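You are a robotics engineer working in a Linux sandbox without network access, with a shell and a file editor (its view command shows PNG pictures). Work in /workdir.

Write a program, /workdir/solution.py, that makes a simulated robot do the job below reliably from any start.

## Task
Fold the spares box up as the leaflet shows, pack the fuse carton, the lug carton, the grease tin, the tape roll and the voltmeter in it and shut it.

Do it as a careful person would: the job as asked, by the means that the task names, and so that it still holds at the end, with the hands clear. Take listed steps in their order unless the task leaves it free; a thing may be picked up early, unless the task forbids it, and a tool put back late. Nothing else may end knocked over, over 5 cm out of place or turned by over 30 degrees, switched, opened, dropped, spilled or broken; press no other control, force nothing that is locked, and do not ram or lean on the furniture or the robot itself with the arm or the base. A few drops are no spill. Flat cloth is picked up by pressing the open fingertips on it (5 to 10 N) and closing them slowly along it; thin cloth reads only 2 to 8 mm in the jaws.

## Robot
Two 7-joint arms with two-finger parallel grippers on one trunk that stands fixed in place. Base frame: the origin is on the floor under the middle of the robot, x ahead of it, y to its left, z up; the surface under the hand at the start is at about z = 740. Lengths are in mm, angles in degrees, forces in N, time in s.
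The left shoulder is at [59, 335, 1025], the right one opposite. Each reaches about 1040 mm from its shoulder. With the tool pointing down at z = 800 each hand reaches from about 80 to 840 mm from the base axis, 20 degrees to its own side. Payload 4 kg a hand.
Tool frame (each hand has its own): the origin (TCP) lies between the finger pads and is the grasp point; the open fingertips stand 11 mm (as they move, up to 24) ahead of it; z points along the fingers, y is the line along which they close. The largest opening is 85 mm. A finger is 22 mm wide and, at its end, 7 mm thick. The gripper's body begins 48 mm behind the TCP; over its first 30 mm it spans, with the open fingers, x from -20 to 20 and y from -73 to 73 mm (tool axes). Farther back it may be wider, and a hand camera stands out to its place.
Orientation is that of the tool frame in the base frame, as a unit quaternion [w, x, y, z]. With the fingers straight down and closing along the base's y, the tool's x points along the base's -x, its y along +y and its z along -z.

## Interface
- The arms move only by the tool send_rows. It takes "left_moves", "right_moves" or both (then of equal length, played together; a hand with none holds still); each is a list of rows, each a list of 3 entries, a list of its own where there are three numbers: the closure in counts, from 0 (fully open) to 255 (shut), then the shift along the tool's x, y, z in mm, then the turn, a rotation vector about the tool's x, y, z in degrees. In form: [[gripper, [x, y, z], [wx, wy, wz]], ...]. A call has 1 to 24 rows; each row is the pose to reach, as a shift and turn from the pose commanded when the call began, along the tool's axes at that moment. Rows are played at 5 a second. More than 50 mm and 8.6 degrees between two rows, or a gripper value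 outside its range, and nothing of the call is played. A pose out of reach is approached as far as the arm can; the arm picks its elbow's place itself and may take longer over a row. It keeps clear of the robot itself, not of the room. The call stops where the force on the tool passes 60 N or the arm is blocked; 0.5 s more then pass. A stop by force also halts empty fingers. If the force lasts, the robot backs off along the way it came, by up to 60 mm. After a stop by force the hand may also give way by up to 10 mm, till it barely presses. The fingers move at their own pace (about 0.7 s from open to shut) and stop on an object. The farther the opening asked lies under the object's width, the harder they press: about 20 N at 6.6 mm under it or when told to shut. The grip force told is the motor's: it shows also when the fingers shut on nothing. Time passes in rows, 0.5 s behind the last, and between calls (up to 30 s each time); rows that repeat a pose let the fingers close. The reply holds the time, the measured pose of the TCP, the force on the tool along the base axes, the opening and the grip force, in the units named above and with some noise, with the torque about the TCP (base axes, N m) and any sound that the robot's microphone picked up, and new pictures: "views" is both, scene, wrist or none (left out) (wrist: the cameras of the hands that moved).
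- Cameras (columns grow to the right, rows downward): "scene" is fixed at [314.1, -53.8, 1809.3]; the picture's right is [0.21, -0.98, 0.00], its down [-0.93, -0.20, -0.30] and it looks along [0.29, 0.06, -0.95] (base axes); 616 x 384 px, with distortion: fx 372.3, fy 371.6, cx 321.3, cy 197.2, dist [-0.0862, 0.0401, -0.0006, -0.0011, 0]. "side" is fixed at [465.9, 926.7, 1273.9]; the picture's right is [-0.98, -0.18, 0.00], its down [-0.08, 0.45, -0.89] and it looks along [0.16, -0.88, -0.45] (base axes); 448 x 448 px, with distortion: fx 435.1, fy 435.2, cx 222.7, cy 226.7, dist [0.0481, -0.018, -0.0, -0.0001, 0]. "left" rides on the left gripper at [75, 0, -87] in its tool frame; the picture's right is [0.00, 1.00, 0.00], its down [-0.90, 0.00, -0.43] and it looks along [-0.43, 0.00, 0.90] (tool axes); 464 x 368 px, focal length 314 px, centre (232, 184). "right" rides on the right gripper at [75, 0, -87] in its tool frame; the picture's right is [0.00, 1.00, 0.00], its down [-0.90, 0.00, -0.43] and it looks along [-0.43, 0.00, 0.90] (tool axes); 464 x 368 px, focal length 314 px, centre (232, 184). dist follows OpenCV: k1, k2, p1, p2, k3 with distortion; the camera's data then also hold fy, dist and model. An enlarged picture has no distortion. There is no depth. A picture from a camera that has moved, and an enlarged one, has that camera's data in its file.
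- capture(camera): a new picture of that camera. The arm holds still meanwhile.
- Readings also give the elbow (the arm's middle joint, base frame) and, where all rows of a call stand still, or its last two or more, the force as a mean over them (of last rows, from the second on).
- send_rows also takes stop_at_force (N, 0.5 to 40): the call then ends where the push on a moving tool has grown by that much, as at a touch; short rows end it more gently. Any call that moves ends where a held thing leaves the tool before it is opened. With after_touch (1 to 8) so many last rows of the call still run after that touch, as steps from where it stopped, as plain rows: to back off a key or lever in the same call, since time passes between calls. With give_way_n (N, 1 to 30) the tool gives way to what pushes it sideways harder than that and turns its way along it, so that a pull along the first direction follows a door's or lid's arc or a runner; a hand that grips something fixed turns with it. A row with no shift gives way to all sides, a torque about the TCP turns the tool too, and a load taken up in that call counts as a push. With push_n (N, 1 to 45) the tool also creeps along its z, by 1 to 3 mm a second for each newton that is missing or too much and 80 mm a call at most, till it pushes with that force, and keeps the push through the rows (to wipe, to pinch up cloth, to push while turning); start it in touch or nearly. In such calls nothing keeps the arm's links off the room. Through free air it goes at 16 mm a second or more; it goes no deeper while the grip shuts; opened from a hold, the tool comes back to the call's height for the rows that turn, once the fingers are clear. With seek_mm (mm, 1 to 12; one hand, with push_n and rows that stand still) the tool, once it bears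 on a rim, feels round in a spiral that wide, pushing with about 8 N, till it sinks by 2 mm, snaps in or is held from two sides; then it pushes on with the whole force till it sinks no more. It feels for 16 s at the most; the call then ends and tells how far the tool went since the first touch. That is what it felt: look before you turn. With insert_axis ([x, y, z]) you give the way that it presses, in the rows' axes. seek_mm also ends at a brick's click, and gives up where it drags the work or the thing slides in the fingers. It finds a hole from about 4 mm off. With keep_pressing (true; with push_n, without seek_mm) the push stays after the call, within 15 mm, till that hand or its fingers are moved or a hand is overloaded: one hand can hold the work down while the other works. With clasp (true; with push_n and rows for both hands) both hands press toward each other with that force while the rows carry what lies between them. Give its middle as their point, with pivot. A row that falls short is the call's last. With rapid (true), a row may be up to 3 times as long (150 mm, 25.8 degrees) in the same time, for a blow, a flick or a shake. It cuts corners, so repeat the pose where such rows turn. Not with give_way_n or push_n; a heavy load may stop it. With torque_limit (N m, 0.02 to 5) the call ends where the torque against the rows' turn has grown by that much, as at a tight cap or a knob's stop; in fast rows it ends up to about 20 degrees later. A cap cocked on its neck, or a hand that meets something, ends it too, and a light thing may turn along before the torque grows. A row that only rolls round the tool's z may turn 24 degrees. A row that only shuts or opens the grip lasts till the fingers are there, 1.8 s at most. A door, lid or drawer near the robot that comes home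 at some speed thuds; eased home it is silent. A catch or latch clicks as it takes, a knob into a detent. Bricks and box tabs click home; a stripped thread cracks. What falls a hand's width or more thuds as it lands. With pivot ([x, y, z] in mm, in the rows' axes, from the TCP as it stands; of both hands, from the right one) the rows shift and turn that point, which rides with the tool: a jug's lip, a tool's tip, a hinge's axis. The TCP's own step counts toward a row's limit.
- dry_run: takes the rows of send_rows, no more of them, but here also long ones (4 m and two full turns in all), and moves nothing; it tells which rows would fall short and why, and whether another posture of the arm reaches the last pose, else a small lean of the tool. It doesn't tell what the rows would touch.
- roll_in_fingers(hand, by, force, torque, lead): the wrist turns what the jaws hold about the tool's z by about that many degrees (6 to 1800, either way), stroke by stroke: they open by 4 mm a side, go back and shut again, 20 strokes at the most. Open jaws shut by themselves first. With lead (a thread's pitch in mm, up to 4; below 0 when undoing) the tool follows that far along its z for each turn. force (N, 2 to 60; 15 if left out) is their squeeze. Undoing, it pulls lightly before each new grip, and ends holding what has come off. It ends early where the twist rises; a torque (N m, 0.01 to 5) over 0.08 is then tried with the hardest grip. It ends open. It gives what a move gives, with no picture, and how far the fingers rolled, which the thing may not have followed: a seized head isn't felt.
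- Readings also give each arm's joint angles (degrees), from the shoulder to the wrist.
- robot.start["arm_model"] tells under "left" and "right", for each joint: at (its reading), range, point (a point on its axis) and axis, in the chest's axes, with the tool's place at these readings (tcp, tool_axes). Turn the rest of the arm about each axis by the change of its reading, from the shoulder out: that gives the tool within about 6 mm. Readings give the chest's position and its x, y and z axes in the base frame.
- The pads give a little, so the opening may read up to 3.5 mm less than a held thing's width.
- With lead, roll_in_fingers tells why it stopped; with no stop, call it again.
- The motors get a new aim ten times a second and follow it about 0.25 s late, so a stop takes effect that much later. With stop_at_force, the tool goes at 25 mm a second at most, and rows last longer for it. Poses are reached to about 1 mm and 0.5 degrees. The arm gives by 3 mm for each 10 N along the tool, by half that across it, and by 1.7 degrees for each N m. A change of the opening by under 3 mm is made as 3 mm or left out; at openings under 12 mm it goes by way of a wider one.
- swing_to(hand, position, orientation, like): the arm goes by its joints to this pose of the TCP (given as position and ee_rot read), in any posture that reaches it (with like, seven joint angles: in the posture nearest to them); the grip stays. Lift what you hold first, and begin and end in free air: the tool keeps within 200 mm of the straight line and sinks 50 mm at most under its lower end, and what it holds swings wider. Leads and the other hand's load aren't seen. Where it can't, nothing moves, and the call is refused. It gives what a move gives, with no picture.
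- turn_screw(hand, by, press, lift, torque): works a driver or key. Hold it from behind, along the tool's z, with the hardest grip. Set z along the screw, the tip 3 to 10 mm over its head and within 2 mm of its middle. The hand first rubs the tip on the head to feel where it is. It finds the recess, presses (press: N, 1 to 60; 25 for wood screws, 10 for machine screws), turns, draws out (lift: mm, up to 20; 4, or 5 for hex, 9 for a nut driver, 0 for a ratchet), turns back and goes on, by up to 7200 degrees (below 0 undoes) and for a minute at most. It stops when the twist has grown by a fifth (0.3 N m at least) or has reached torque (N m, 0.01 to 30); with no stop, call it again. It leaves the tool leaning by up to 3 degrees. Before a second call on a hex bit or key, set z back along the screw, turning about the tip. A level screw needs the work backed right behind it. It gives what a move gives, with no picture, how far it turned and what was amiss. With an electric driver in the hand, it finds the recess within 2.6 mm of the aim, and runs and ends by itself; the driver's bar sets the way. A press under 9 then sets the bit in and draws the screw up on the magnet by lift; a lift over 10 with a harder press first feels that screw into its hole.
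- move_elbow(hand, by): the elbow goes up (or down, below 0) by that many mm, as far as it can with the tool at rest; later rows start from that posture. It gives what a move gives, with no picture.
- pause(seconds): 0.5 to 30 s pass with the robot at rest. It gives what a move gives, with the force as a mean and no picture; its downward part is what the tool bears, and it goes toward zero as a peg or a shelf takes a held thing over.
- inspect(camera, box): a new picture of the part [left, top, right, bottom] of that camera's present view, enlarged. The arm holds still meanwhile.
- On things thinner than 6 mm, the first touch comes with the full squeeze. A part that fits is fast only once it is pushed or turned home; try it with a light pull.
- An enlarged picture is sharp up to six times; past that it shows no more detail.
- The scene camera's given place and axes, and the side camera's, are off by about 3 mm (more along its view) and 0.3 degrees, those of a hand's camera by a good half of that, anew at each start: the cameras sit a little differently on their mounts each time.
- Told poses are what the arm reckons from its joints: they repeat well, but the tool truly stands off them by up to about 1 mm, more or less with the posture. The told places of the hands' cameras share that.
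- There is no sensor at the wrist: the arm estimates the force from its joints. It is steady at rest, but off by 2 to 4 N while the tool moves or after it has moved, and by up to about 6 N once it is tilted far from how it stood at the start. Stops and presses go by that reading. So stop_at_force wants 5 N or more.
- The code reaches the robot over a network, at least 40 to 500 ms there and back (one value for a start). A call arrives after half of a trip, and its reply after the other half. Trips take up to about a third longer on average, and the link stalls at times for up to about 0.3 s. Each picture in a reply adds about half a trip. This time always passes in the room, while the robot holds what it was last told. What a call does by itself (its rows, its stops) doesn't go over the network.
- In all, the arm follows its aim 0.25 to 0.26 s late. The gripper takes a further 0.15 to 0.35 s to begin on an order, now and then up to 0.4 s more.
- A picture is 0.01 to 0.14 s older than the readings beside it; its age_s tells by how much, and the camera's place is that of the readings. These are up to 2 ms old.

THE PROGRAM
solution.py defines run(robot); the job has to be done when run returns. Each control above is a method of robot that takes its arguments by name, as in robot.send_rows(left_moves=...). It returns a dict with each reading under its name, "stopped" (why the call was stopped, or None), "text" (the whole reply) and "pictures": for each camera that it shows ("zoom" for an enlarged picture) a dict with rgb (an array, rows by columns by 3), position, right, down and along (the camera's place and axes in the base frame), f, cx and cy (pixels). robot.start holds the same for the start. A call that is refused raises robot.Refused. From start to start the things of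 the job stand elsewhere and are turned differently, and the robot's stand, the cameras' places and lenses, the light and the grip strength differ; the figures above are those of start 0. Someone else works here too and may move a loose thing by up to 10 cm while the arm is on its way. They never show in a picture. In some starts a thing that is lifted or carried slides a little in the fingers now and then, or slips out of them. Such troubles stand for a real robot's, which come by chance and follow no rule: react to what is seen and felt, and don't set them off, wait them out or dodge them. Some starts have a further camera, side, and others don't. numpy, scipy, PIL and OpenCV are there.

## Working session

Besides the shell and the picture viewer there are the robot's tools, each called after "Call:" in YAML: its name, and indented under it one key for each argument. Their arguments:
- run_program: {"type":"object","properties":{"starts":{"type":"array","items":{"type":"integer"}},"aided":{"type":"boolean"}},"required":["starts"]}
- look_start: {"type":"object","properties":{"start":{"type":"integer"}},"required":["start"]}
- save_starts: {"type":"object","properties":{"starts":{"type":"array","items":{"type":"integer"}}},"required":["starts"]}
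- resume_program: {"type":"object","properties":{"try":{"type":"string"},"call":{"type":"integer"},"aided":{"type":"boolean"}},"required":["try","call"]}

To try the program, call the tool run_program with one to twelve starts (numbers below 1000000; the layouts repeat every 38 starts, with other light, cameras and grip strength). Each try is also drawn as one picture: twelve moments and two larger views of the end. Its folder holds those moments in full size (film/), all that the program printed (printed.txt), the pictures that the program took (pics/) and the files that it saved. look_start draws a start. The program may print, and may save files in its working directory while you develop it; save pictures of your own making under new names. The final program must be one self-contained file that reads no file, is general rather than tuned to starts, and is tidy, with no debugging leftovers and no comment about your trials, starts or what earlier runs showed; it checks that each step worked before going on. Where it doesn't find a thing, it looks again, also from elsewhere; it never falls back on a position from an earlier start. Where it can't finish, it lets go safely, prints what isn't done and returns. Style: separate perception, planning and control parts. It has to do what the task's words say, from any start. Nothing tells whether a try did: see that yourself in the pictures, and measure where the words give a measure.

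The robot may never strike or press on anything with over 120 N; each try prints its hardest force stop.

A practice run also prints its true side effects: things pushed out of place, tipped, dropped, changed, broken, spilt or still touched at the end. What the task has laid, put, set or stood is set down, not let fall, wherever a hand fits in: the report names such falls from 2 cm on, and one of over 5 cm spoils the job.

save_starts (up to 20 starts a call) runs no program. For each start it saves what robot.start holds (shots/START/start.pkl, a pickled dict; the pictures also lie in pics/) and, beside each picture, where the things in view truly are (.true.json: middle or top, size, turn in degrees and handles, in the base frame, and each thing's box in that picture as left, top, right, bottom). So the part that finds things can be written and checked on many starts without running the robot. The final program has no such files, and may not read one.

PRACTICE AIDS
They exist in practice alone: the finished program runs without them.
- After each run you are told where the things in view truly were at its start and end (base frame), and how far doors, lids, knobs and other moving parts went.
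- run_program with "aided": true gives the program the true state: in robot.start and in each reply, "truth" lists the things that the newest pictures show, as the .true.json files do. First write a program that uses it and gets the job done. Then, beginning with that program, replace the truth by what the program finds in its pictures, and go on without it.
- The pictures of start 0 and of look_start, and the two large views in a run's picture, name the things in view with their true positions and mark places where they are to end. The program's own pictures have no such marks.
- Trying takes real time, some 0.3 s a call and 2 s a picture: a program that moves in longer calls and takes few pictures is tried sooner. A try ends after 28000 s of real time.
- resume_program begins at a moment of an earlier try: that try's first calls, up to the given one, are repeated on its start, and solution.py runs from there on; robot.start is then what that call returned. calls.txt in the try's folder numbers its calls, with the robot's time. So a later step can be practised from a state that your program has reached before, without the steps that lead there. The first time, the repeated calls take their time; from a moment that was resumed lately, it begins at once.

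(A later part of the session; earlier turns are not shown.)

```bash
cd /workdir; cat d3/see.py
```

```text
# ======================================================================== perception

# The left finger's outline in its hand's picture, shut and fully open.
FINGER = {0: [(234, 203), (210, 203), (192, 226), (184, 280), (118, 280), (-10, 352), (-10, 380), (234, 380)],
          85: [(128, 222), (94, 222), (66, 246), (34, 282), (-10, 300), (-10, 352), (-10, 380), (106, 380)]}
# The shut pads and fingers in their camera's frame, as outlines at one distance.
SHUT_FINGERS = [symmetric([(5.5, 11.8), (6.5, 30)]), symmetric([(10.4, 16.8), (13, 19.3), (15, 30)])]
FINGER_DISTANCE = 125


def ramp(value, doubtful, sure):
    """Evidence that is 0 at the doubtful value and 1 from the sure one on, and falls to -1 the other way."""
    return np.clip((value - doubtful) / (sure - doubtful), -1, 1)


def disc(size):
    return cv2.getStructuringElement(cv2.MORPH_ELLIPSE, (size, size))


class View:
    """A picture with its camera, and for each kind of thing the evidence of each pixel, from -1 to 1."""

    def __init__(self, picture, opening=None, mount=(0, 0, 0), hidden=()):
        rgb, self.f = picture['rgb'], picture['f']
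        self.centre = vec(picture['cx'], picture['cy']) - 0.5
        self.camera = Pose(picture['position'], np.column_stack([picture[k] for k in ('right', 'down', 'along')]))
        self.camera.p = self.camera.at(mount)
        if 'dist' in picture:
            given, wanted = (np.array([[self.f, 0, self.centre[0]], [0, fy, self.centre[1]], [0, 0, 1]])
                             for fy in (picture['fy'], self.f))
            rgb = cv2.undistort(rgb, given, vec(*picture['dist']), None, wanted)
        self.shape = rgb.shape[:2]
        self.clear = 1 - self.silhouette(hidden)
        if opening is not None:
            finger = FINGER[0] + np.subtract(FINGER[85], FINGER[0]) * np.clip(opening / 85, 0, 1)
            for outline in (finger, finger * (-1, 1) + (rgb.shape[1], 0)):
                cv2.fillPoly(self.clear, [np.int32(outline)], 0)
        warm, green, light = self.colours(rgb)
        self.tones = np.dstack([light, np.hypot(warm, green)])
        brown = (abs(green - 0.03) < 0.15) * (warm > -0.3)
        tint = warm + 0.16 * np.clip(light / 0.35, -1, 0)       # card in shade is warmer than a brown floor
        card = ramp(tint, 0.19, 0.29) * brown
        self.evidence = {kind: np.float32(evidence * self.clear) for kind, evidence in {
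            'card': card,
            'card edge': cv2.dilate(0.3 * card + 0.7 * self.contrast(tint.clip(0, 0.4) * brown), disc(3)),
            'fuse carton': np.minimum(ramp(green, 0.17, 0.24), ramp(warm, 0.35, 0.5)),
            'lug carton': np.minimum(ramp(warm, -0.3, -0.45), ramp(green, 0.15, 0.05)),
            'grease tin': np.minimum(ramp(green, 0.2, 0.3), ramp(warm, 0.2, 0.1)),
            'tape roll': np.minimum(ramp(green, -0.25, -0.35), ramp(warm, 0.35, 0.5))}.items()}

    def colours(self, rgb):
        """Colours are judged against the grey table, which takes out the light and the camera's cast."""
        r, g, b = cv2.split(np.log(cv2.GaussianBlur(np.float32(rgb), (0, 0), 0.8) + 8))
        warm, green, light = r - b, g - (r + b) / 2, (r + g + b) / 3
        grey = (self.clear > 0) & (abs(warm) < 0.22) & (abs(green) < 0.12) & (light > 4)
        return [tone - (np.median(tone[grey]) if grey.sum() > 200 else usual)
                for tone, usual in ((warm, 0), (green, 0), (light, 4.6))]

    def contrast(self, tone):
        """Evidence that a pixel's tone lies above that of its surroundings."""
        around, weight = (cv2.GaussianBlur(np.float32(layer * self.clear), (0, 0), 7) for layer in (tone, 1))
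        return ramp(tone - around / (weight + 0.001), 0, 0.08)

    def pixels(self, points):
        local = (points - self.camera.p) @ self.camera.R
        return self.centre + self.f * local[..., :2] / np.maximum(local[..., 2:], 20)

    def on_plane(self, pixels, height):
        """The points that the pixels show on a level plane at that height over the table."""
        rays = np.column_stack([(pixels - self.centre) / self.f, np.ones(len(pixels))]) @ self.camera.R.T
        return self.camera.p + rays * (TABLE + height - self.camera.p[2]) / np.minimum(rays[:, 2:], -0.05)

    def sample(self, evidence, points):
        column, row = np.moveaxis(np.rint(self.pixels(points)).astype(int) + 1, -1, 0)
        framed = np.pad(evidence, 1)
        return framed[row.clip(0, framed.shape[0] - 1), column.clip(0, framed.shape[1] - 1)]

    def silhouette(self, solids):
        """The pixels that convex solids cover; each is given by its corners."""
        mask = np.zeros(self.shape, np.uint8)
        for corners in solids:
            cv2.fillConvexPoly(mask, cv2.convexHull(np.int32(self.pixels(corners) * 16)), 1, shift=4)
        return mask


def covered(sights, solids):
    """The evidence within the solids' silhouettes; a sight is a view with one of its maps of evidence."""
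    return sum(cv2.sumElems(cv2.copyTo(evidence, view.silhouette(solids)))[0] for view, evidence in sights)


def agreement(sights, solids):
    """How well the evidence bears out both sides of the solids' outline, from -1 to 1."""
    total, count = 0, 60
    for view, evidence in sights:
        mask = view.silhouette(solids)
        band = (cv2.morphologyEx(mask, cv2.MORPH_GRADIENT, disc(11)) * view.clear) > 0
        total, count = total + (evidence * (2.0 * mask - 1))[band].sum(), count + band.sum()
    return total / count


def climb(score, values, units, first=8):
    """Pattern search for the values with the highest score."""
    values, step = np.array(values, float), first
    best = score(values)
    while step > 0.2:
        before = values
        for move in np.diag(units) * step:
            for trial in (values + move, values - move):
                result = score(trial)
                if result > best:
                    values, best = trial, result
                    break
        if values is before:
            step /= 2
        elif (result := score(2 * values - before)) > best:
            values, best = 2 * values - before, result
    return values


def search(sights, points, weights, xs, ys, yaws):
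    """For each yaw, the best score and spot on a grid for a pattern of weighted points."""
    places = np.array([(x, y, TABLE) for x in xs for y in ys])
    results = []
    for yaw in yaws:
        world = places[:, None] + points @ rotation(UP * yaw).T
        scores = sum(view.sample(evidence, world) for view, evidence in sights) @ weights
        results.append((scores.max(), Spot(*places[scores.argmax(), :2], yaw)))
    return sorted(results, reverse=True)


def pattern(outlines, step, margin):
    """Points of a plane in and round the outlines, with weights that add up to 1 within and to -1 without."""
    corners = np.concatenate(outlines, dtype=float)
    grid = np.array(list(itertools.product(*(np.arange(low - margin, high + margin, step)
                                             for low, high in zip(corners.min(axis=0), corners.max(axis=0))))))
    depth = np.array([max(cv2.pointPolygonTest(np.float32(outline), tuple(point), True) for outline in outlines)
                      for point in grid])
    within, without = depth >= 0, (depth < 0) & (depth > -margin)
    return grid[within | without], (within / within.sum() - without / without.sum())[within | without]


def prism(outline, *heights):
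    return np.array([(x, y, z) for z in heights for x, y in outline])


HAND = prism([(x, y) for x in (-40, 95) for y in (-70, 70)], -200, 24)
SLABS = {name: prism(panel.outline, 0, CARD) for name, panel in PANELS.items()}


def box_solids(spot, angles):
    frame = on_table(*spot)
    return [(frame * pose).at(SLABS[name]) for name, pose in folded(angles).items()]


def mount_error(view):
    """How far a hand's camera stands off its told place, in its own axes, by its shut fingers against the card."""
    evidence = -view.evidence['card']
    evidence[240:] = 0

    def score(shift):
        fingers = [view.camera.at(prism(outline - shift, FINGER_DISTANCE)) for outline in SHUT_FINGERS]
        return covered([(view, evidence)], fingers)
    shift = climb(score, [0, 0], [0.5, 0.5], 4)
    return vec(*shift, 0) * (np.abs(shift).max() < 5)


def fit_box(views, spot, angles, free=()):
    """The box's spot and the angles of the free creases, sought near the given ones, and how well they fit."""
    areas, edges = ([(view, view.evidence[kind]) for view in views] for kind in ('card', 'card edge'))
    expected = np.array([angles.get(name, 0) for name in free], float)

    def state(values):
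        return Spot(*values[:3]), {**angles, **dict(zip(free, values[3:]))}

    def score(values, sights=areas):
        if np.any(np.abs(values[3:] - 40) > 65):
            return -np.inf
        return covered(sights, box_solids(*state(values))) - 5 * np.abs(values[3:] - expected).sum()
    units = [1, 1, 0.4] + [1] * len(free)
    values = climb(score, [*spot, *expected], units)
    for k in list(range(3, len(values))) * 2:
        values = max([values] + [np.r_[values[:k], angle, values[k + 1:]] for angle in range(-15, 106, 15)], key=score)
    values = climb(lambda values: score(values, edges), climb(score, values, units, 4), units, 2)
    return *state(values), agreement(areas, box_solids(*state(values)))


def find_blank(views, close_views):
    """The flat blank, wherever it lies and however it is turned."""
    points, weights = pattern([panel.outline for panel in PANELS.values()], 32, 40)
    sights = [(view, cv2.blur(view.evidence['card'], (9, 9))) for view in views]
    found = search(sights, prism(points, 0), weights, range(250, 900, 25), range(-450, 451, 25), range(0, 360, 10))
    best = found[0][1]
    reverse = next(spot for _, spot in found if abs(wrap(spot.yaw - best.yaw)) > 135)
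    spot = max((fit_box(views, spot, {}) for spot in (best, reverse)), key=lambda fit: fit[2])[0]
    spot, _, quality = fit_box(close_views, spot, {})
    return spot if quality > 0.35 else None


def find_box(views, spot, angles, free):
    """The partly folded box anywhere round a spot."""
    frame = on_table(0, 0, 0).inverse()
    outlines = [cv2.convexHull(np.float32(frame.at(solid)[:, :2]))[:, 0] for solid in box_solids(Spot(0, 0, 0), angles)]
    points, weights = pattern(outlines, 20, 30)
    sights = [(view, cv2.blur(view.evidence['card'], (9, 9))) for view in views]
    near = np.arange(-150, 151, 15)
    _, spot = search(sights, prism(points, 15), weights, spot.x + near, spot.y + near, spot.yaw + near / 3)[0]
    return fit_box(views, spot, angles, free)


def find_stand(views, box_parts):
    """The leaflet's stand, by the drawings on its sheet."""
    flat, weights = pattern(DRAWINGS, 12, 16)
    points = np.column_stack([flat[:, 0], -sin(SHEET_LEAN) * flat[:, 1], cos(SHEET_LEAN) * flat[:, 1]])
    sights = [(view, cv2.blur(view.evidence['card'] * (1 - view.silhouette(box_parts)), (3, 3))) for view in views]
    _, spot = search(sights, points, weights, range(520, 950, 16), range(-700, 500, 16), range(45, 136, 9))[0]
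    near = np.arange(-24, 25, 4)
    score, spot = search(sights, points, weights, spot.x + near, spot.y + near, spot.yaw + near / 2)[0]
    return spot if score > 0.8 else None


def spare_solid(name, spot, floor):
    """What shows in a spare's colour: its body, but of the tin only the label."""
    spare = SPARES[name]
    outline = strip(spare.length / 2, -spare.width / 2, spare.width / 2)
    label = name == 'grease tin'
    if spare.round:
        outline = [(spare.length / 2 - 2 * label) * vec(cos(a), sin(a)) for a in range(0, 360, 15)]
    return on_table(*spot).at(prism(outline, floor + label * spare.height, floor + spare.height))


def patches(view, mask, height, mode=cv2.RETR_EXTERNAL):
    """The outlines in a mask, each with its spot, length and width if it lies at that height."""
    for contour in cv2.findContours(np.uint8(mask), mode, cv2.CHAIN_APPROX_NONE)[0]:
        if len(contour) >= 20:
            (x, y), sizes, turn = cv2.minAreaRect(np.float32(view.on_plane(contour[:, 0], height)[:, :2]))
            yield contour, Spot(x, y, turn + 90 * (sizes[1] > sizes[0])), max(sizes), min(sizes)


def fits_by_colour(view, name, floor):
    """Fits of a spare's shape to the patches of its colour that have about its size."""
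    spare, evidence = SPARES[name], view.evidence[name]
    mask = cv2.morphologyEx(np.uint8(evidence > 0), cv2.MORPH_CLOSE, np.ones((3, 3), np.uint8))
    for contour, spot, length, width in patches(view, mask, floor + 0.7 * spare.height):
        if 0.35 < length * width / (spare.length * spare.width) < 2.6:
            core = cv2.erode(cv2.fillConvexPoly(0 * mask, cv2.convexHull(contour), 1), np.ones((3, 3), np.uint8))
            sights = [(view, np.where(core, np.float32(1), evidence))]
            spot = Spot(*climb(lambda values: covered(sights, [spare_solid(name, values, floor)]),
                               spot, [1, 1, 0 if spare.round else 2], 2))
            yield agreement(sights, [spare_solid(name, spot, floor)]), spot


def fits_by_face(view, floor):
    """Fits of the voltmeter's face to the pale patches that have about the size of its display."""
    height = floor + SPARES['voltmeter'].height
    x, y = (grid.ravel() for grid in np.mgrid[-26:26.1:1.3, -16.5:16.6:1.1])
    shades = sum(shade * (1 + ramp(np.minimum(half - abs(x), np.minimum(y - low, high - y)), 0, 1.5))
                 for half, low, high, shade in VOLTMETER_FACE)
    points = np.column_stack([x, y, np.full_like(x, height)])

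    def likeness(spot):
        pixels = np.float32(view.pixels(on_table(*spot).at(points)))
        light, colour = cv2.remap(view.tones, pixels[None], None, cv2.INTER_LINEAR)[0].T
        contrast = np.mean((light - light.mean()) * (shades - shades.mean())) / shades.std()
        return contrast / np.sqrt(light.var() + 0.01) - np.mean(np.maximum(colour - 0.3, 0))
    spots = []
    for level in np.arange(-0.9, 0.5, 0.15):
        for _, spot, length, width in patches(view, (view.tones[..., 0] > level) & view.clear, height, cv2.RETR_LIST):
            if 34 < length < 56 and 12 < width < 32:
                spots += [Spot(*on_table(*spot).at([0, -3 * side, 0])[:2], spot.yaw + 90 - 90 * side)
                          for side in (-1, 1)]
    for spot in sorted(spots, key=likeness)[-2:]:
        spot = Spot(*climb(likeness, spot, [1, 1, 2], 2))
        yield likeness(spot) - 0.15, spot


def find_spare(view, name, floor=0):
    """How sure the view is of a spare that stands at that height, from 0 to 1, and its spot."""
    fits = fits_by_face(view, floor) if name == 'voltmeter' else fits_by_colour(view, name, floor)
    return max(((quality * (0.6 + 0.4 * view.sample(view.clear, spare_solid(name, spot, floor)).mean()), spot)
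                for quality, spot in fits), default=(0, Spot(0, 0, 0)))


def within(box, spot, margin=0):
    """Whether a spot lies over the box's base, at least that far from its creases."""
    x, y, _ = on_table(*box).inverse().at([spot.x, spot.y, TABLE])
    return abs(x) < SIDE - margin and abs(y) < END - margin


class Eyes:
    """What is known of the things on the table, kept up to date from the cameras."""

    def __init__(self, arms):
        self.arms, self.mounts = arms, {s: np.zeros(3) for s in NAME}
        self.box, self.angles, self.spares, self.stand = None, {}, {}, None

    def view(self, s, picture=None):
        return View(picture or self.arms.picture(NAME[s]), self.arms.opening(s), self.mounts[s])

    def floor(self, spot):
        """The height at which a spare stands at that spot."""
        return CARD if self.box and within(self.box, spot) else 0

    def survey(self, pictures=None):
        """Look over the whole table for the stand, the spares and, while it is flat, the blank."""
        pictures = pictures or {camera: self.arms.picture(camera) for camera in ('left', 'right', 'scene')}
        close = [self.view(s, pictures[NAME[s]]) for s in NAME]
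        views = close + [View(pictures['scene'], hidden=[self.arms.measured(s).at(HAND) for s in NAME])]
        if not self.angles:
            self.box = find_blank(views, close)
        if self.box and not self.stand:
            self.stand = find_stand(views, box_solids(self.box, self.angles))
        for name in SPARES:
            sightings = [(quality + 0.1 * (view in close), spot) for view in views
                         for quality, spot in [find_spare(view, name)] if quality > 0.55 and self.plausible(spot)]
            if sightings:
                self.spares[name] = max(sightings)[1]

    def plausible(self, spot):
        """Whether a spare could lie at that spot: on the table, and not in the leaflet's drawings."""
        return 170 < spot.x < 950 and abs(spot.y) < 650 and from_stand(self.stand, vec(spot.x, spot.y, TABLE)) > 0

    def calibrate(self):
        """Correct the places of the hands' cameras; the shut fingers have to show against the flat blank."""
        self.mounts = {s: mount_error(View(self.arms.picture(NAME[s]))) for s in NAME}

    def look_at_box(self, *guesses):
        """Measure the box's spot and the creases that the guesses name; tells whether it is seen well."""
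        views = [self.view(s) for s in NAME]
        for seek in (fit_box, find_box):
            fits = [seek(views, self.box, {**self.angles, **guess}, list(guess)) for guess in guesses]
            spot, angles, quality = max(fits, key=lambda fit: fit[2])
            if quality > 0.42:
                self.box, self.angles = spot, angles
                return True
        return False

    def look_at_spare(self, s, name, floor):
        """The spot of a spare as one hand sees it from close by; what isn't seen is forgotten."""
        quality, spot = find_spare(self.view(s), name, floor)
        self.spares.pop(name, None)
        if quality > 0.3:
            self.spares[name] = spot
        return self.spares.get(name)

    def look_into_box(self):
        """The spares that lie in the box."""
        views = [self.view(s) for s in NAME]
        sightings = {name: max(find_spare(view, name, CARD) for view in views) for name in SPARES}
        return [name for name, (quality, spot) in sightings.items() if quality > 0.3 and within(self.box, spot, 15)]
```

```bash
cd /workdir; cat d3/job.py; cat d3/model.py
```

```text
# ======================================================================== control: looking, sliding and carrying

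POSTURE = vec(-9, 21, 0, 75, -25, 88, 101)      # joint angles for the first lookout with the elbow up
LOOKOUTS = [(250, 520), (420, 470), (310, 600), (170, 440)]     # aside and ahead of the robot
HOVER = 95                                      # height of the fingertips while a spare is looked at or carried
GRASP = 6                                       # height of the fingertips over the foot of a held spare


def lookout(s, number=0):
    """A pose from which a hand's camera sees much of the table."""
    aside, ahead = LOOKOUTS[number % len(LOOKOUTS)]
    return placed(vec(s * aside, ahead, 340), hand(s, INWARD, 25), grip=OPEN)


def take_posture(arms):
    """Bring both hands high over the table, cameras inward, elbows up and wrists the right way round."""
    hands, ways = Hands(arms, WORK), {}
    for s in NAME:
        here = hands.aim(s)
        here = here.shifted(0, 0, max(0, 240 - here.at(TIP)[2]))
        lean, heading = lean_and_heading(s, here.R)
        rolls = INWARD - heading + vec(-360, 0, 360)
        roll = rolls[np.abs(arms.joints(s)[6] + rolls - POSTURE[6]).argmin()]
        ways[s] = [Pose(here.p, rotation(lean) @ hand(s, heading + part), OPEN) for part in span(0, roll, 92)]
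        ways[s].append(lookout(s))
    hands.go(ways)
    settle_posture(arms)


def settle_posture(arms):
    """At the first lookout, swing an arm whose joints have strayed back into the usual posture."""
    for s in NAME:
        if np.abs(arms.joints(s) - POSTURE).max() > 25:
            arms.swing(s, arms.aim[s], POSTURE)


def withdraw(arms):
    """Let go of whatever card is pinched and draw both hands back from the table, as far as they get."""
    hands = Hands(arms, WORK)

    def loosened(s):
        opening = arms.opening(s)
        return hands.aim(s).gripping(closure(min(85, opening + 20))) if opening > 2 else hands.aim(s)

    def drawn_back(s):
        return hands.aim(s) * Pose(-35 * UP, np.eye(3))

    def raised(s):
        return hands.aim(s).shifted(0, 0, max(0, 130 - hands.aim(s).at(TIP)[2]))
    for pose in (loosened, drawn_back, raised):
        with contextlib.suppress(Blocked):
            hands.go({s: [pose(s)] for s in NAME})


def slide_blank(arms, first, last):
    """Hold the blank lightly between two fingers, by opposite edges, and slide it."""
    turn = wrap(last.yaw - first.yaw)
    quarter = rotation(UP * 90 * round((SQUARE - first.yaw - turn / 2) / 90))
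    length = apart(first, last) + 2 * abs(turn)

    def at(s, t, gap, height=0.2):
        frame, outward = on_table(*between(first, last, t)), s * quarter @ X
        edge = max(HOLDS, key=lambda point: point @ outward)
        R = frame.R.T @ in_reach(s, frame * placed(edge, quarter @ hand(s, INWARD))).R
        return WORK.inverse() * frame * grounded(touching(edge + gap * outward, outward, R), height)
    hands = Hands(arms, WORK)
    hands.reach({s: [at(s, 0, 9, height) for height in (30, 8)] for s in NAME}, 60)
    hands.go({s: [at(s, 0, gap) for gap in (9, 4, 0, -2.5)] + [at(s, t, -2.5) for t in span(0, 1, 15 / max(30, length))]
              + [at(s, 1, -2.5), at(s, 1, 3), at(s, 1, 9), at(s, 1, 9, 30)] for s in NAME})


class Carrier:
    """One hand that carries one spare."""

    def __init__(self, arms, eyes, s, name):
        self.arms, self.eyes, self.s, self.name = arms, eyes, s, name
        self.hands, self.spare = Hands(arms, WORK), SPARES[name]
        self.width = self.spare.width if self.spare.jaws else self.spare.length

    def over(self, spot, jaws, height, play):
        """The hand over a spot, with its fingertips at that height and its jaws that much wider than the spare."""
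        pose = upright(self.s, spot.x, spot.y, height + tip_depth(self.width + max(play, 0)) - TIP[2], jaws)
        return WORK.inverse() * in_reach(self.s, pose).gripping(closure(self.width + play))

    def go(self, *way):
        self.hands.go({self.s: way})

    def feel(self, pose):
        return self.arms.feel(self.s, WORK * pose)

    def grip(self, play):
        self.go(self.hands.aim(self.s).gripping(closure(self.width + play)))

    def rise(self):
        here = self.hands.aim(self.s)
        self.go(*(here.shifted(0, 0, t * (HOVER - here.at(TIP)[2])) for t in (0.17, 0.5, 1)))

    def holds(self):
        return abs(self.arms.opening(self.s) - self.width) < 4.5

    def take(self, jaws):
        """Pick the spare up, looking at it twice on the way down; tells whether it is held."""
        s, spot = self.s, self.eyes.spares[self.name]
        floor = self.eyes.floor(spot)
        play = 8 if floor else 14
        self.hands.reach({s: [self.over(spot, jaws, HOVER, play)], -s: [lookout(-s).shifted(-s * 50, 0, -100)]}, HOVER)
        for leeway, height in ((25, 55 if floor else 34), (8, floor + GRASP)):
            seen = self.eyes.look_at_spare(s, self.name, floor)
            if not seen or apart(seen, spot) > leeway:
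                break
            jaws += 0 if self.spare.round else wrap(seen.yaw - spot.yaw, 180)
            spot = seen
            self.go(self.over(spot, jaws, min(self.hands.aim(s).at(TIP)[2], 55), play))
            if self.feel(self.over(spot, jaws, height, play)) > 3:
                break
        else:
            self.grip(-9)
            if self.holds():
                self.rise()
                return self.holds()
            self.grip(play)
        self.rise()
        return False

    def put(self, goal, jaws):
        """Set the spare down at its goal, allowing for how it sits in the jaws; tells whether it is let go."""
        s, floor = self.s, self.eyes.floor(goal)
        self.hands.reach({s: [self.over(goal, jaws, 75, -9)]}, HOVER - 10)
        if not self.holds():
            return True
        seen = self.eyes.look_at_spare(s, self.name, 75 - GRASP)
        along = self.arms.aim[s].R[:2, 0]
        slid = np.subtract(seen[:2], goal[:2]) @ along if seen else 0
        if 3 < abs(slid) < 25:
            goal = Spot(*(goal[:2] - slid * along), goal.yaw)
        self.go(self.over(goal, jaws, 62 if floor else 30, -9))
        landed = self.feel(self.over(goal, jaws, floor + GRASP - 1, -9)) < 12
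        if landed:
            self.grip(7)
        self.rise()
        return landed or not self.holds()


# ======================================================================== the job


class Unfinished(Exception):
    """The job can't be carried on."""


# What the lid may look like: shut, come over, fallen half way back, and open.
LID_STATES = [dict(zip(('back wall', 'lid', 'lid flap'), angles))
              for angles in ((88, 93, 85), (88, 58, 62), (45, 30, 70), (10, 15, 70))]


def both(*parts):
    return [f'{NAME[s]} {part}' for s in NAME for part in parts]


class Job:
    """The steps of the job; each looks at what it has done, and tries again if that isn't enough."""

    def __init__(self, robot):
        self.arms = Arms(robot)
        self.eyes = Eyes(self.arms)

    @property
    def hands(self):
        return Hands(self.arms, on_table(*self.eyes.box))

    def angle(self, crease):
        return self.eyes.angles.get(crease, 0)

    def attempt(self, action, *arguments):
        """Carry out an action; if it is blocked, draw back, and leave it to the next look to judge."""
        try:
            return action(*arguments)
        except Blocked:
            withdraw(self.arms)

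    # ---------------------------------------------------------------- looking

    def survey(self, wanted=()):
        """Look over the table, and again from elsewhere as long as something isn't found."""
        for number in range(len(LOOKOUTS) + 1):
            self.attempt(Hands(self.arms, WORK).reach, {s: [lookout(s, number)] for s in NAME}, 110)
            if number == 0:
                settle_posture(self.arms)
            self.eyes.survey()
            missing = [name for name in wanted if name not in self.eyes.spares] + ['box'] * (not self.eyes.box)
            if not missing and self.eyes.stand:
                return
        if missing:
            raise Unfinished(f'the {missing[0]} is not found')

    def hover_over_box(self, y=60, height=190):
        self.attempt(self.hands.reach, {s: [placed(vec(s * 100, y, height), hand(s, INWARD, 38))] for s in NAME}, 110)
        self.arms.drop_drift()

    def overlook(self, *guesses, y=60, height=190):
        """Look down on the box from both sides, and measure its place and the creases that the guesses name."""
        for ahead, higher in ((0, 0), (-30, 70), (30, 30)):
            self.hover_over_box(y + ahead, height + higher)
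            if min(self.arms.joints(s)[5] for s in NAME) < 0:
                self.survey()
                self.hover_over_box(y + ahead, height + higher)
            if self.eyes.look_at_box(*guesses):
                return
        raise Unfinished('the box is not seen well enough')

    # ---------------------------------------------------------------- moving things

    def carry(self, name, goal):
        """One try at bringing a spare to a goal; tells whether it is seen there."""
        eyes, origin = self.eyes, self.eyes.spares[name]
        s, pick, place = plan_grasp(name, eyes.spares, eyes.stand, eyes.box, goal, self.arms.aim)
        carrier = Carrier(self.arms, eyes, s, name)
        if not carrier.take(pick):
            return False
        for spot, jaws in ((goal, place), (origin, pick)):
            with contextlib.suppress(Blocked):
                if carrier.put(spot, jaws):
                    break
        else:
            raise Unfinished(f'the {name} could not be set down')
        seen = eyes.look_at_spare(s, name, eyes.floor(goal))
        return bool(seen) and apart(seen, goal) < 10

    def place_blank(self):
        """Slide the blank square in front of the robot, setting aside the spares that lie in its way."""
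        eyes, route = self.eyes, []
        for _ in range(24):
            self.survey(SPARES)
            route = route or plan_route(eyes.box, eyes.spares, eyes.stand)[1:]
            here = eyes.box
            if len(route) > 1 and apart(here, route[0]) < 15 and abs(wrap(route[0].yaw - here.yaw)) < 5:
                route.pop(0)
            blockers, turn = in_the_way([here] + route, eyes.spares), abs(wrap(route[0].yaw - here.yaw))
            if blockers:
                self.attempt(self.carry, blockers[0], parking(blockers[0], eyes.spares, eyes.stand, [here] + route))
            elif apart(here, route[0]) > 15 or turn > 5:
                self.attempt(slide_blank, self.arms, here, between(here, route[0], 1 / np.ceil(max(turn, 1) / 45)))
            else:
                return
        raise Unfinished('the blank could not be brought into place')

    def pack(self):
        """Put the spares in the box one by one, till a look into it shows them all."""
        packed = []
        for _ in range(16):
            left = [name for name in SPARES if name not in packed]
            if not left:
                self.overlook({})
                packed = self.eyes.look_into_box()
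                if len(packed) == len(SPARES):
                    return
                continue
            name, box = left[0], self.eyes.box
            if name not in self.eyes.spares:
                self.survey([name])
            goal = Spot(*on_table(*box).at([*SPARES[name].place, 0])[:2], box.yaw + SPARES[name].yaw)
            if self.attempt(self.carry, name, goal):
                packed.append(name)
            else:
                self.overlook({})
        raise Unfinished('not all the spares are in the box')

    # ---------------------------------------------------------------- folding

    def fold_sides(self):
        """Start the crease of each side by tilting the blank about it, then fold both up."""
        sides = {s: NAME[s] + ' side' for s in NAME}
        self.hover_over_box()
        self.eyes.calibrate()
        self.overlook(dict.fromkeys(sides.values(), 0))
        flat = dict(self.eyes.angles)
        for _ in range(8):
            started = [s for s in NAME if self.angle(sides[s]) - flat[sides[s]] >= 7]
            left = [s for s in NAME if self.angle(sides[s]) < 68]
            if not left:
                return
            expected = {side: self.angle(side) for side in sides.values()}
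            if not started:
                self.attempt(tilt_by_edge, self.hands)
            elif len(started) == 1:
                self.attempt(tilt_by_side, self.hands, started[0])
            else:
                for s in left:
                    self.attempt(fold_side, self.hands, s)
                expected = {**dict.fromkeys(sides.values(), 84), **dict.fromkeys(both('front ear', 'back ear'), -12)}
            self.overlook(expected)
        raise Unfinished('the sides are not folded up')

    def fold_ears(self):
        """Fold in both ears of each side."""
        for s in NAME:
            ears = {-1: NAME[s] + ' front ear', 1: NAME[s] + ' back ear'}
            for _ in range(3):
                for end in [end for end in ears if self.angle(ears[end]) < 65]:
                    self.attempt(fold_ear, self.hands, s, end)
                self.overlook({NAME[s] + ' side': 80, **dict.fromkeys(ears.values(), 88)})
                if min(map(self.angle, ears.values())) >= 65:
                    break
            else:
                raise Unfinished(f'the {NAME[s]} ears are not folded in')

    def lock_front_wall(self):
        """Roll the front wall over the ears till its tabs click home and it stays upright by itself."""
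        locked = {'front wall': 89, 'wall top': 82, 'inner wall': 97, **dict.fromkeys(both('side'), 89)}
        for _ in range(4):
            self.attempt(make_front_wall, self.hands, self.angle('front wall') > 30)
            self.overlook(locked)
            if self.arms.clicks >= 2 and self.angle('front wall') > 75:
                return
        raise Unfinished('the front wall is not locked')

    def fold_lid(self):
        """Fold the lid's flap and both of its wings in."""
        for part, usual, least in [('lid flap', 59, 35)] + [(wing, 87, 65) for wing in both('lid wing')]:
            for _ in range(3):
                if part == 'lid flap':
                    self.attempt(fold_flap, self.hands)
                else:
                    self.attempt(fold_wing, self.hands, LEFT if 'left' in part else RIGHT, self.angle('back wall'))
                self.overlook({part: usual, 'back wall': 17}, y=130)
                if self.angle(part) >= least:
                    break
            else:
                raise Unfinished(f'the {part} is not folded')

    def lid_turn(self):
        """How far the lid has come over: 0 when it lies flat on the table, 180 when it is shut."""
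        return self.angle('back wall') + self.angle('lid')

    def close_lid(self):
        """One try at shutting the box; the flap is tucked in only once the lid is seen to have come over."""
        if self.lid_turn() < 130:
            box = self.eyes.box
            lower_lid(self.hands, self.angle('back wall'), self.angle('lid'))
            if not self.eyes.look_at_box(*LID_STATES[1:]) or self.lid_turn() < 130:
                raise Blocked('the lid has not come over')
            if apart(box, self.eyes.box) < 6:       # it hasn't moved, and the look from above was the better one
                self.eyes.box = box
        tuck_flap(self.hands)

    def shut(self):
        """Shut the lid, till it is seen to lie on the box with its flap turned in."""
        for _ in range(3):
            self.attempt(self.close_lid)
            self.overlook(*LID_STATES, height=225)
            if self.lid_turn() > 170 and self.angle('lid flap') > 55:
                return
        raise Unfinished('the lid is not shut')

    def begin(self):
        """Take a first look with the pictures at hand, and bring the arms into their working posture."""
        self.eyes.survey(self.arms.robot.start['pictures'])
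        take_posture(self.arms)


def run(robot):
    job = Job(robot)
    steps = [('look round', job.begin), ('make room', job.place_blank), ('fold the sides', job.fold_sides),
             ('fold the ears', job.fold_ears), ('lock the front wall', job.lock_front_wall),
             ('fold the flap and the wings', job.fold_lid), ('pack the spares', job.pack), ('shut the lid', job.shut)]
    for number, (_, step) in enumerate(steps):
        try:
            step()
        except (Blocked, Unfinished, robot.Refused) as reason:
            print(f'Stopped: {reason}. Not done:', ', '.join(name for name, _ in steps[number:]))
            with contextlib.suppress(robot.Refused):
                withdraw(job.arms)
            return
    print('The box is folded, packed and shut.')

# ======================================================================== models

CARD = 3.0          # thickness of the card
SIDE = 101.5        # the creases round the base lie at x = +-SIDE and y = +-END
END = 74.0
RIM = 48.3          # height of the rolled front wall
LID_CREASE = 119.1
FLAP_CREASE = 256.8
WING_CREASE = 97.0
MIDDLE = vec(0, 61, 0)      # middle of the flat blank
SQUARE = -90.0              # the yaw at which the lid points away from the robot

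Panel = namedtuple('Panel', 'parent crease flat outline')


def symmetric(half):
    """An outline from its right half."""
    return half + [(-x, y) for x, y in reversed(half)]


def strip(width, near, far):
    """The rectangle from x = -width to width and from y = near to far."""
    return symmetric([(width, near), (width, far)])


def blank_panels():
    """Each panel with its parent, a point of its crease, the way it lies from there, and its flat outline."""
    panels = {
        'base': Panel(None, None, None, strip(SIDE, -END, END)),
        'front wall': Panel('base', (0, -END), -Y, strip(103.3, -END, -119.3)),
        'wall top': Panel('front wall', (0, -119.3), -Y, strip(99, -119.3, -125.9)),
        'inner wall': Panel('wall top', (0, -125.9), -Y, symmetric(
            [(99, -125.9), (96, -170.3), (73, -170.3), (71, -173.3), (39, -173.3), (37, -170.3)])),
        'back wall': Panel('base', (0, END), Y, strip(101.8, END, LID_CREASE)),
        'lid': Panel('back wall', (0, LID_CREASE), Y, strip(98, LID_CREASE, 258)),
        'lid flap': Panel('lid', (0, FLAP_CREASE), Y, symmetric([(92.8, FLAP_CREASE), (80.7, 295.7)])),
    }
    for s, name in NAME.items():
        def mirrored(*points):
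            return [(s * x, y) for x, y in points]
        panels[name + ' side'] = Panel('base', (s * SIDE, 0), s * X, mirrored(
            (SIDE, -71), (147.3, -71), (147.3, 71), (SIDE, 71)))
        panels[name + ' front ear'] = Panel(name + ' side', (0, -70.7), -Y, mirrored(
            (105.2, -70.7), (145.7, -70.7), (145.7, -109.5), (135.5, -130), (105.2, -130)))
        panels[name + ' back ear'] = Panel(name + ' side', (0, 70.5), Y, mirrored(
            (105.2, 70.5), (145.7, 70.5), (145.7, 104), (135.5, 124.3), (105.2, 124.3)))
        panels[name + ' lid wing'] = Panel('lid', (s * WING_CREASE, 0), s * X, mirrored(
            (97, 126.5), (104, 128), (115, 134), (125, 146), (134.8, 165), (134.8, 237), (97, 251.9)))
    return panels


PANELS = blank_panels()
CREASES = [name for name in PANELS if name != 'base']


def folded(angles):
    """Where the flat blank's points go, panel by panel, in the box's frame."""
    poses = {'base': Pose(np.zeros(3), np.eye(3))}
    for name in CREASES:
        parent, crease, flat, _ = PANELS[name]
        poses[name] = poses[parent]
        if angles.get(name):
            poses[name] = poses[parent] * hinged(vec(*crease, CARD / 2), np.cross(flat, UP), angles[name])
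    return poses


# A spare's size, its place and yaw in the box, and the jaws' direction from its length; in packing order.
# The places leave room for the fingers beside the walls and beside the spares that are packed earlier.
Spare = namedtuple('Spare', 'length width height round place yaw jaws')
SPARES = {
    'fuse carton': Spare(66, 40, 18, False, (45, -33), 0, 0),
    'lug carton': Spare(70, 38, 20, False, (-43, -33.5), 0, 0),
    'grease tin': Spare(48, 48, 19, True, (-60, 28), 50, 0),
    'tape roll': Spare(52, 52, 19, True, (-4.5, 30), 136, 0),
    'voltmeter': Spare(58, 36, 20, False, (60, 25), 90, 90),
}

# The display and the lettering on the voltmeter's dark top: half length, edges across, and paleness.
VOLTMETER_FACE = [(22.3, -6, 13.3, 1.0), (20, -14, -9.5, 0.6)]

# The leaflet's stand: its width and depth, its sheet's lean, and the dark drawings low on the sheet.
# Its frame has the origin at the right end of the front edge, with x along that edge.
STAND = (420, 193)
SHEET_LEAN = 30
DRAWINGS = [[(60, 15), (153, 15), (153, 84), (60, 84)],
            [(253, 52), (330, 85), (369, 50), (369, 40), (293, 14), (253, 42)],
            [(12, 148), (70, 170), (102, 140), (102, 130), (42, 110), (12, 137)]]

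OPEN, SHUT = 0, 255
TIP = vec(0, 0, 23.6)       # the end of the shut fingers in the tool's frame, and their corners
TIP_CORNERS = np.array([[x, y, z] for x in (-11, 11) for y, z in ((-13, 18), (-4.3, 23.6), (4.3, 23.6), (13, 18))])
INWARD, AWAY, OUTWARD = 90, 0, -90      # where a hand's camera faces


def closure(opening):
    """The gripper's order, in counts, for an opening."""
    return SHUT if opening <= 0 else int(round((85 - opening) * 3))


def tip_depth(opening):
    """How far the fingertips stand ahead of the TCP at this opening."""
    return np.sqrt(57 ** 2 - (opening / 2 - 6.4) ** 2) - 33
```

```bash
cd /workdir; cat d3/plan.py; cat d3/ctrl.py; cat d3/poses.py
```

```text
# ======================================================================== planning: the table

WORK = on_table(0, 0, SQUARE)   # the base frame with the directions of a box that lies square
SHOULDER = {LEFT: vec(60, 335, 1025), RIGHT: vec(60, -335, 1025)}
WRIST = vec(0, 0, -310)         # the wrist's middle in the tool's frame
REACH = 705                     # the farthest that the wrist should go from its shoulder

HOLDS = [vec(-147.3, 55, 0), vec(147.3, 55, 0), vec(0, -170.3, 0), vec(0, 295.7, 0)]    # where the blank is held

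# Rectangles in the box's frame: the blank with the fingers that slide it, the room that the folds need
# for the fingers and for the hands, and the walls of the folded box.
BLANK = [strip(148, -131, 125), strip(104, -174, 296), strip(135, 125, 252), strip(178, 42, 68), strip(13, -201, 326)]
FINGER_ROOM = BLANK + [strip(215, -20, 20), strip(180, 130, 205), strip(75, -205, 0)]
HAND_ROOM = BLANK + [strip(212, 0, 170), strip(170, 0, 200)]
WALLS = [strip(SIDE, -END, 9 - END), strip(SIDE, END - 6, END),
         *([(s * SIDE, -END), (s * (SIDE - CARD), END)] for s in NAME)]


def distance(rectangles, spot, points):
    """From each of the points to the nearest of the rectangles, which are given in the spot's own frame."""
    local = on_table(*spot).inverse().at(points)[..., :2]
    nearest = np.inf
    for corners in rectangles:
        beyond = np.maximum(np.min(corners, axis=0) - local, local - np.max(corners, axis=0))
        gap = np.linalg.norm(np.maximum(beyond, 0), axis=-1) + np.minimum(beyond.max(axis=-1), 0)
        nearest = np.minimum(nearest, gap)
    return nearest


def rim_points(rectangles, spot):
    """Points along the edges of rectangles that lie at a spot."""
    corners = np.array(rectangles, float)
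    points = np.concatenate([corners + t * (np.roll(corners, 1, axis=1) - corners) for t in np.arange(0, 1, 0.125)])
    return on_table(*spot).at(np.pad(points.reshape(-1, 2), ((0, 0), (0, 1))))


def footprint(name):
    spare = SPARES[name]
    shrink = 0.88 if spare.round else 1
    return [strip(shrink * spare.length / 2, -shrink * spare.width / 2, shrink * spare.width / 2)]


def from_stand(stand, points):
    """Distance from the stand, whose spot is the right end of its front edge, with x along that edge."""
    if not stand:
        return np.full(np.shape(points)[:-1], np.inf)
    return distance([[(0, 0), (STAND[0], -STAND[1])]], stand, points)


def between(first, last, t):
    """The blank part of the way from one spot to another, turning about its middle."""
    a, b = (on_table(*spot).at(MIDDLE) for spot in (first, last))
    yaw = first.yaw + t * wrap(last.yaw - first.yaw)
    x, y, _ = a + t * (b - a) - rotation(UP * yaw) @ MIDDLE
    return Spot(x, y, yaw)


def sweep(route):
    """The spots that the blank passes along a route."""
    spots = []
    for a, b in zip(route, route[1:]):
        length = apart(a, b) + 4 * abs(wrap(b.yaw - a.yaw))
        spots += [between(a, b, t) for t in span(0, 1, 40 / max(length, 40))]
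    return spots


def room_left(route, points):
    """How far the points stay from the blank on its route, and from the fingers' room at its end."""
    gaps = [distance(BLANK, spot, points) for spot in sweep(route)]
    return np.min(gaps + [distance(FINGER_ROOM, route[-1], points)], axis=0)


def in_the_way(route, spares):
    """The spares that have to be set aside before the blank can take a route."""
    names = list(spares)
    points = np.array([rim_points(footprint(name), spares[name]) for name in names])
    return [name for name, gap in zip(names, room_left(route, points).min(axis=1)) if gap < 8]


def plan_route(blank, spares, stand):
    """Where the blank is to be folded, and its way there: clear of the stand and, if it can be, of the spares."""
    def squeeze(shape, spot, margin):
        return max(0, margin - from_stand(stand, rim_points(shape, spot)).min())

    def cost(route):
        goal = route[-1]
        margin = min(15, from_stand(stand, rim_points(BLANK, blank)).min())
        return (squeeze(HAND_ROOM, goal, 15) + max(squeeze(BLANK, spot, margin) for spot in sweep(route))
                + 4 * len(in_the_way(route, spares)) + 3 * len(route) + 0.01 * apart(goal, blank)
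                + ((goal.y + 60) / 45) ** 2 + ((goal.x - 495) / 12) ** 2)
    goals = [Spot(x, y, SQUARE) for x in (485, 495, 505) for y in range(-170, -29, 10)]
    goals = sorted(goals, key=lambda goal: cost([blank, goal]))[:3]
    routes = [[blank, goal] for goal in goals]
    for goal, t, dx, dy in itertools.product(goals[:1], (0, 0.5, 1), (-80, -40, 0, 40), (-100, -50, 0, 50)):
        via = between(blank, goal, 0.5)
        via = between(via, Spot(via.x, via.y, blank.yaw + t * wrap(goal.yaw - blank.yaw)), 1)
        routes.append([blank, Spot(via.x + dx, via.y + dy, via.yaw), goal])
    return min(routes, key=cost)


def parking(name, spares, stand, route, limit=720):
    """The nearest free spot for a spare, no nearer to the table's front edge than things are known to lie."""
    spot = spares[name]
    front = min([other.x for other in spares.values()] + [route[0].x - 30])
    grid = np.array([(x, y, TABLE) for x in np.arange(front, limit, 10) for y in np.arange(-480, 441, 10)])
    room = [room_left(route, grid) - 55, from_stand(stand, grid) - 85]
    room += [np.hypot(grid[:, 0] - other.x, grid[:, 1] - other.y) - 110 for key, other in spares.items() if key != name]
    cost = np.hypot(grid[:, 0] - spot.x, grid[:, 1] - spot.y) - 20 * np.minimum(0, room).sum(axis=0)
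    return Spot(*grid[cost.argmin(), :2], spot.yaw)


def stretch(s, pose):
    """How far a hand's pose takes the wrist from its shoulder."""
    return np.linalg.norm(pose.at(WRIST) - SHOULDER[s])


def in_reach(s, pose):
    """The pose, leaned about the fingertips toward its shoulder as far as the reach asks."""
    axis = np.cross(UP, SHOULDER[s] - pose.p)
    for lean in range(0, 40, 2):
        leaned = hinged(pose.at(TIP), axis / np.linalg.norm(axis), lean) * pose
        if stretch(s, leaned) < REACH:
            break
    return leaned


def upright(s, x, y, height, jaws):
    """The upright hand with the jaws along that direction of the base frame."""
    return placed(vec(x, y, TABLE + height), rotation(UP * jaws) @ np.column_stack([Y, X, -UP]))


def finger_room(name, jaws, spares, stand, box):
    """The gap between the open fingers round a spare and whatever lies near it."""
    spot, reach = spares[name], SPARES[name].length / 2 + 21
    points = rim_points([strip(reach, -12, 12)], Spot(spot.x, spot.y, jaws))
    gaps = [distance(footprint(key), other, points).min() for key, other in spares.items() if key != name]
    return min(gaps + [from_stand(stand, points).min() - 10, distance(WALLS, box, points).min(), 25])


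def plan_grasp(name, spares, stand, box, goal, present):
    """The hand and the jaws' directions at the spare and at its goal; `present` has the hands' poses."""
    spare, spot = SPARES[name], spares[name]
    options = []
    for s, first, last in itertools.product(NAME, range(0, 360, 15 if spare.round else 180), (0, 180)):
        pick, place = spot.yaw + spare.jaws + first, goal.yaw + spare.jaws + last
        poses = upright(s, spot.x, spot.y, 100, pick), upright(s, goal.x, goal.y, 100, place)
        headings = [lean_and_heading(s, WORK.R.T @ pose.R)[1] for pose in (present[s], *poses)]
        camera = from_stand(stand, poses[0].at(95 * X))
        cost = (max(stretch(s, pose) for pose in poses) + 0.5 * stretch(s, poses[0])
                + 0.1 * np.abs(np.diff(headings)).sum() + 5 * sum(max(0, abs(h - 30) - 110) for h in headings[1:])
                - 5 * finger_room(name, pick, spares, stand, box) + 5 * max(0, 10 - camera))
        options.append((cost, s, pick, place))
    return min(options)[1:]


# ======================================================================== control

GRIP_ROWS = 7       # rows that the fingers may need to follow an order
TOUCH = 12          # the force in N that counts as a touch


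class Blocked(Exception):
    """A move ended early: something was in the way, or a pose was out of reach."""


class Arms:
    """Moves the hands through poses of the base frame and keeps track of what they were last told."""

    def __init__(self, robot):
        self.robot, self.reply, self.clicks = robot, robot.start, 0
        self.aim = {s: self.measured(s).gripping(closure(min(85, self.opening(s)))) for s in NAME}

    def measured(self, s):
        w, x, y, z = self.reply[NAME[s] + '_ee_rot']
        return Pose(self.reply[NAME[s] + '_position'], Rotation.from_quat([x, y, z, w]).as_matrix())

    def force(self, s):
        return vec(*self.reply[NAME[s] + '_contact_force'])

    def opening(self, s):
        return self.reply[NAME[s] + '_opening']

    def joints(self, s):
        return vec(*self.reply[NAME[s] + '_joint angles'])

    def call(self, control, **arguments):
        """Use one of the robot's controls, keep its readings and count the clicks that it heard."""
        self.reply = getattr(self.robot, control)(**arguments)
        self.clicks += sum(line.count('click') for line in self.reply['text'].split('\n') if 'heard' in line)

    def wait(self, seconds):
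        self.call('pause', seconds=seconds)

    def picture(self, camera):
        return self.robot.capture(camera=camera)['pictures'][camera]

    def drop_drift(self):
        """In free air a hand is where it was told to be, so a difference is an error of the reckoning."""
        for s in NAME:
            if np.linalg.norm(self.measured(s).p - self.aim[s].p) > 3:
                self.aim[s] = self.measured(s).gripping(self.aim[s].grip)

    def rows(self, s, way, step=48):
        """The way cut into rows that are short enough."""
        rows, a = [], self.aim[s]
        for b in way:
            turn, shift = rotvec(a.R.T @ b.R), b.p - a.p
            only_rolls = np.linalg.norm(shift) < 0.01 and np.hypot(*turn[:2]) < 0.01
            count = max(np.linalg.norm(shift) / step, np.linalg.norm(turn) / (23 if only_rolls else 8.4))
            count = max(1, int(np.ceil(count - 1e-6)))
            grip = a.grip if b.grip is None else b.grip
            rows += [Pose(a.p + shift * k, a.R @ rotation(turn * k), grip) for k in np.arange(1, count + 1) / count]
            a = rows[-1]
        return rows

    def move(self, ways, step=48):
        """Play a way for one hand, or for each at the same time; card that slips in the jaws doesn't end it."""
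        rows = {s: self.rows(s, way, step) for s, way in ways.items()}
        for _ in range(12):
            count = max(map(len, rows.values()))
            rows = {s: r + [r[-1]] * (count - len(r)) for s, r in rows.items()}
            aims = dict(self.aim)
            played = self.send({s: r[:24] for s, r in rows.items()})
            if played == count:
                return
            rest = {s: rows[s][played:] if s in rows else [aims[s]] for s in NAME
                    if s in rows or self.reply['stopped']}
            rows = {s: self.rows(s, way, step) for s, way in rest.items()}
        raise Blocked('the move keeps being stopped')

    def feel(self, s, pose):
        """Move one hand slowly toward a pose till it touches something; returns how far it fell short."""
        try:
            self.send({s: self.rows(s, [pose], 12)}, stop_at_force=TOUCH)
        except Blocked:
            pass
        return np.linalg.norm(self.aim[s].p - pose.p)

    def send(self, rows, **options):
        """Play one call; returns how many of its rows are done."""
        moves = {}
        for s, poses in rows.items():
            steps = [self.aim[s].inverse() * pose for pose in poses]
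            moves[NAME[s] + '_moves'] = [[q.grip, q.p.tolist(), rotvec(q.R).tolist()] for q in steps]
        self.call('send_rows', **moves, **options)
        played, stopped = len(poses), self.reply['stopped']
        if stopped:
            row = re.search(r'row (\d+)', stopped)
            played = int(row.group(1)) - 1 if row else 0
        for s in NAME:
            told = rows[s][min(played, len(poses) - 1)] if s in rows else self.aim[s]
            short = NAME[s] + ' hand out of reach' in self.reply['text']
            self.aim[s] = self.measured(s).gripping(told.grip) if stopped or short else told
        if stopped and 'left the tool' not in stopped:
            raise Blocked(stopped.split(';')[0])
        if 'out of reach' in self.reply['text']:
            raise Blocked('a pose is out of reach')
        return played

    def swing(self, s, pose, like):
        """Take up the pose, in free air, in the posture nearest to those joint angles."""
        x, y, z, w = Rotation.from_matrix(pose.R).as_quat()
        try:
            self.call('swing_to', hand=NAME[s], position=pose.p.tolist(), orientation=[w, x, y, z], like=list(like))
        except self.robot.Refused:
            return
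        self.aim[s] = self.measured(s).gripping(self.aim[s].grip) if self.reply['stopped'] else pose


# ======================================================================== planning: hand poses


def hand(s, heading, side=0, toward=0):
    """The turn of a hand that leans to its own side and toward the robot, with its camera at that heading."""
    x = vec(-sin(s * heading), cos(heading), 0)
    return rotation(Y * s * side) @ rotation(X * toward) @ np.column_stack([x, np.cross(x, UP), -UP])


def lean_and_heading(s, R):
    """A hand's turn, split into its lean, as a rotation vector, and its camera's heading."""
    axis = np.cross(R[:, 2], UP)
    size = max(np.linalg.norm(axis), 1e-9)
    lean = axis / size * np.degrees(np.arctan2(size, -R[2, 2]))
    x = rotation(-lean) @ R[:, 0]
    return lean, wrap(s * np.degrees(np.arctan2(-x[0], x[1])) - 40) + 40


def placed(point, R, tool_point=TIP, grip=SHUT):
    """The hand with that turn and with a point of its own frame at a point."""
    return Pose(point - R @ np.asarray(tool_point, float), R, grip)


def touching(point, normal, R):
    """The shut fingers touch a plane at a point, from the side that its normal points to."""
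    depth = -(TIP_CORNERS @ R.T) @ normal
    weight = np.exp((depth - depth.max()) / 1.5)
    contact = weight @ TIP_CORNERS / weight.sum()
    return placed(point + (depth.max() + (R @ contact) @ normal) * normal, R, contact)


def jaw(point, R, toward, opening):
    """The open hand with the end of one pad at a point: that of the finger on the side `toward`."""
    side = np.sign(R[:, 1] @ toward)
    return placed(point, R, [0, side * max(opening, 10) / 2, tip_depth(opening)], closure(opening))


def grounded(pose, height):
    """The shut hand shifted up or down till its lowest corner is at that height."""
    return pose.shifted(0, 0, height - pose.at(TIP_CORNERS)[:, 2].min())


def pressing(point, R, depth=13):
    """Poses that set the shut fingers on a point; the arm's give turns the depth into a steady push."""
    touch = touching(point, UP, R)
    return [touch.shifted(0, 0, z) for z in (12, 2, -depth / 2, -depth)]


class Crease:
    """A crease through a point; its panel lies along `flat` at 0 degrees and along `raised` at 90."""

    def __init__(self, point, flat, raised=UP):
        self.point, self.flat, self.raised = vec(*point), flat, raised

    def outward(self, angle):
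        return sin(angle) * self.flat - cos(angle) * self.raised

    def at(self, angle, radius, gap=0.0):
        """A point on the panel's outer face, or that far off it."""
        along = cos(angle) * self.flat + sin(angle) * self.raised
        return self.point + radius * along + (CARD / 2 + gap) * self.outward(angle)

    def push(self, angle, radius, R, gap=0.0):
        """The shut hand against the panel's outer face."""
        return touching(self.at(angle, radius, gap), self.outward(angle), R)


def transit(s, here, there, height):
    """A way up, round and across to a place over `there`, with the fingertips at least that high.

    The hand rolls the way that its last joint allows. Between leans of different directions
    it stands upright, which keeps the wrist from flipping over.
    """
    here, there = (pose.shifted(0, 0, max(0, height - pose.at(TIP)[2])) for pose in (here, there))
    (lean, first), (new_lean, last) = lean_and_heading(s, here.R), lean_and_heading(s, there.R)
    way = [here]
    if abs(last - first) > 15:
        way += [Pose(here.p, rotation(lean) @ hand(s, h), there.grip) for h in span(first, last, 92)[1:]]
    sizes = np.linalg.norm(lean), np.linalg.norm(new_lean)
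    if min(sizes) > 15 and lean @ new_lean < 0.5 * sizes[0] * sizes[1]:
        way.append(Pose((here.p + there.p) / 2, hand(s, last), there.grip))
    return way + [there]
```

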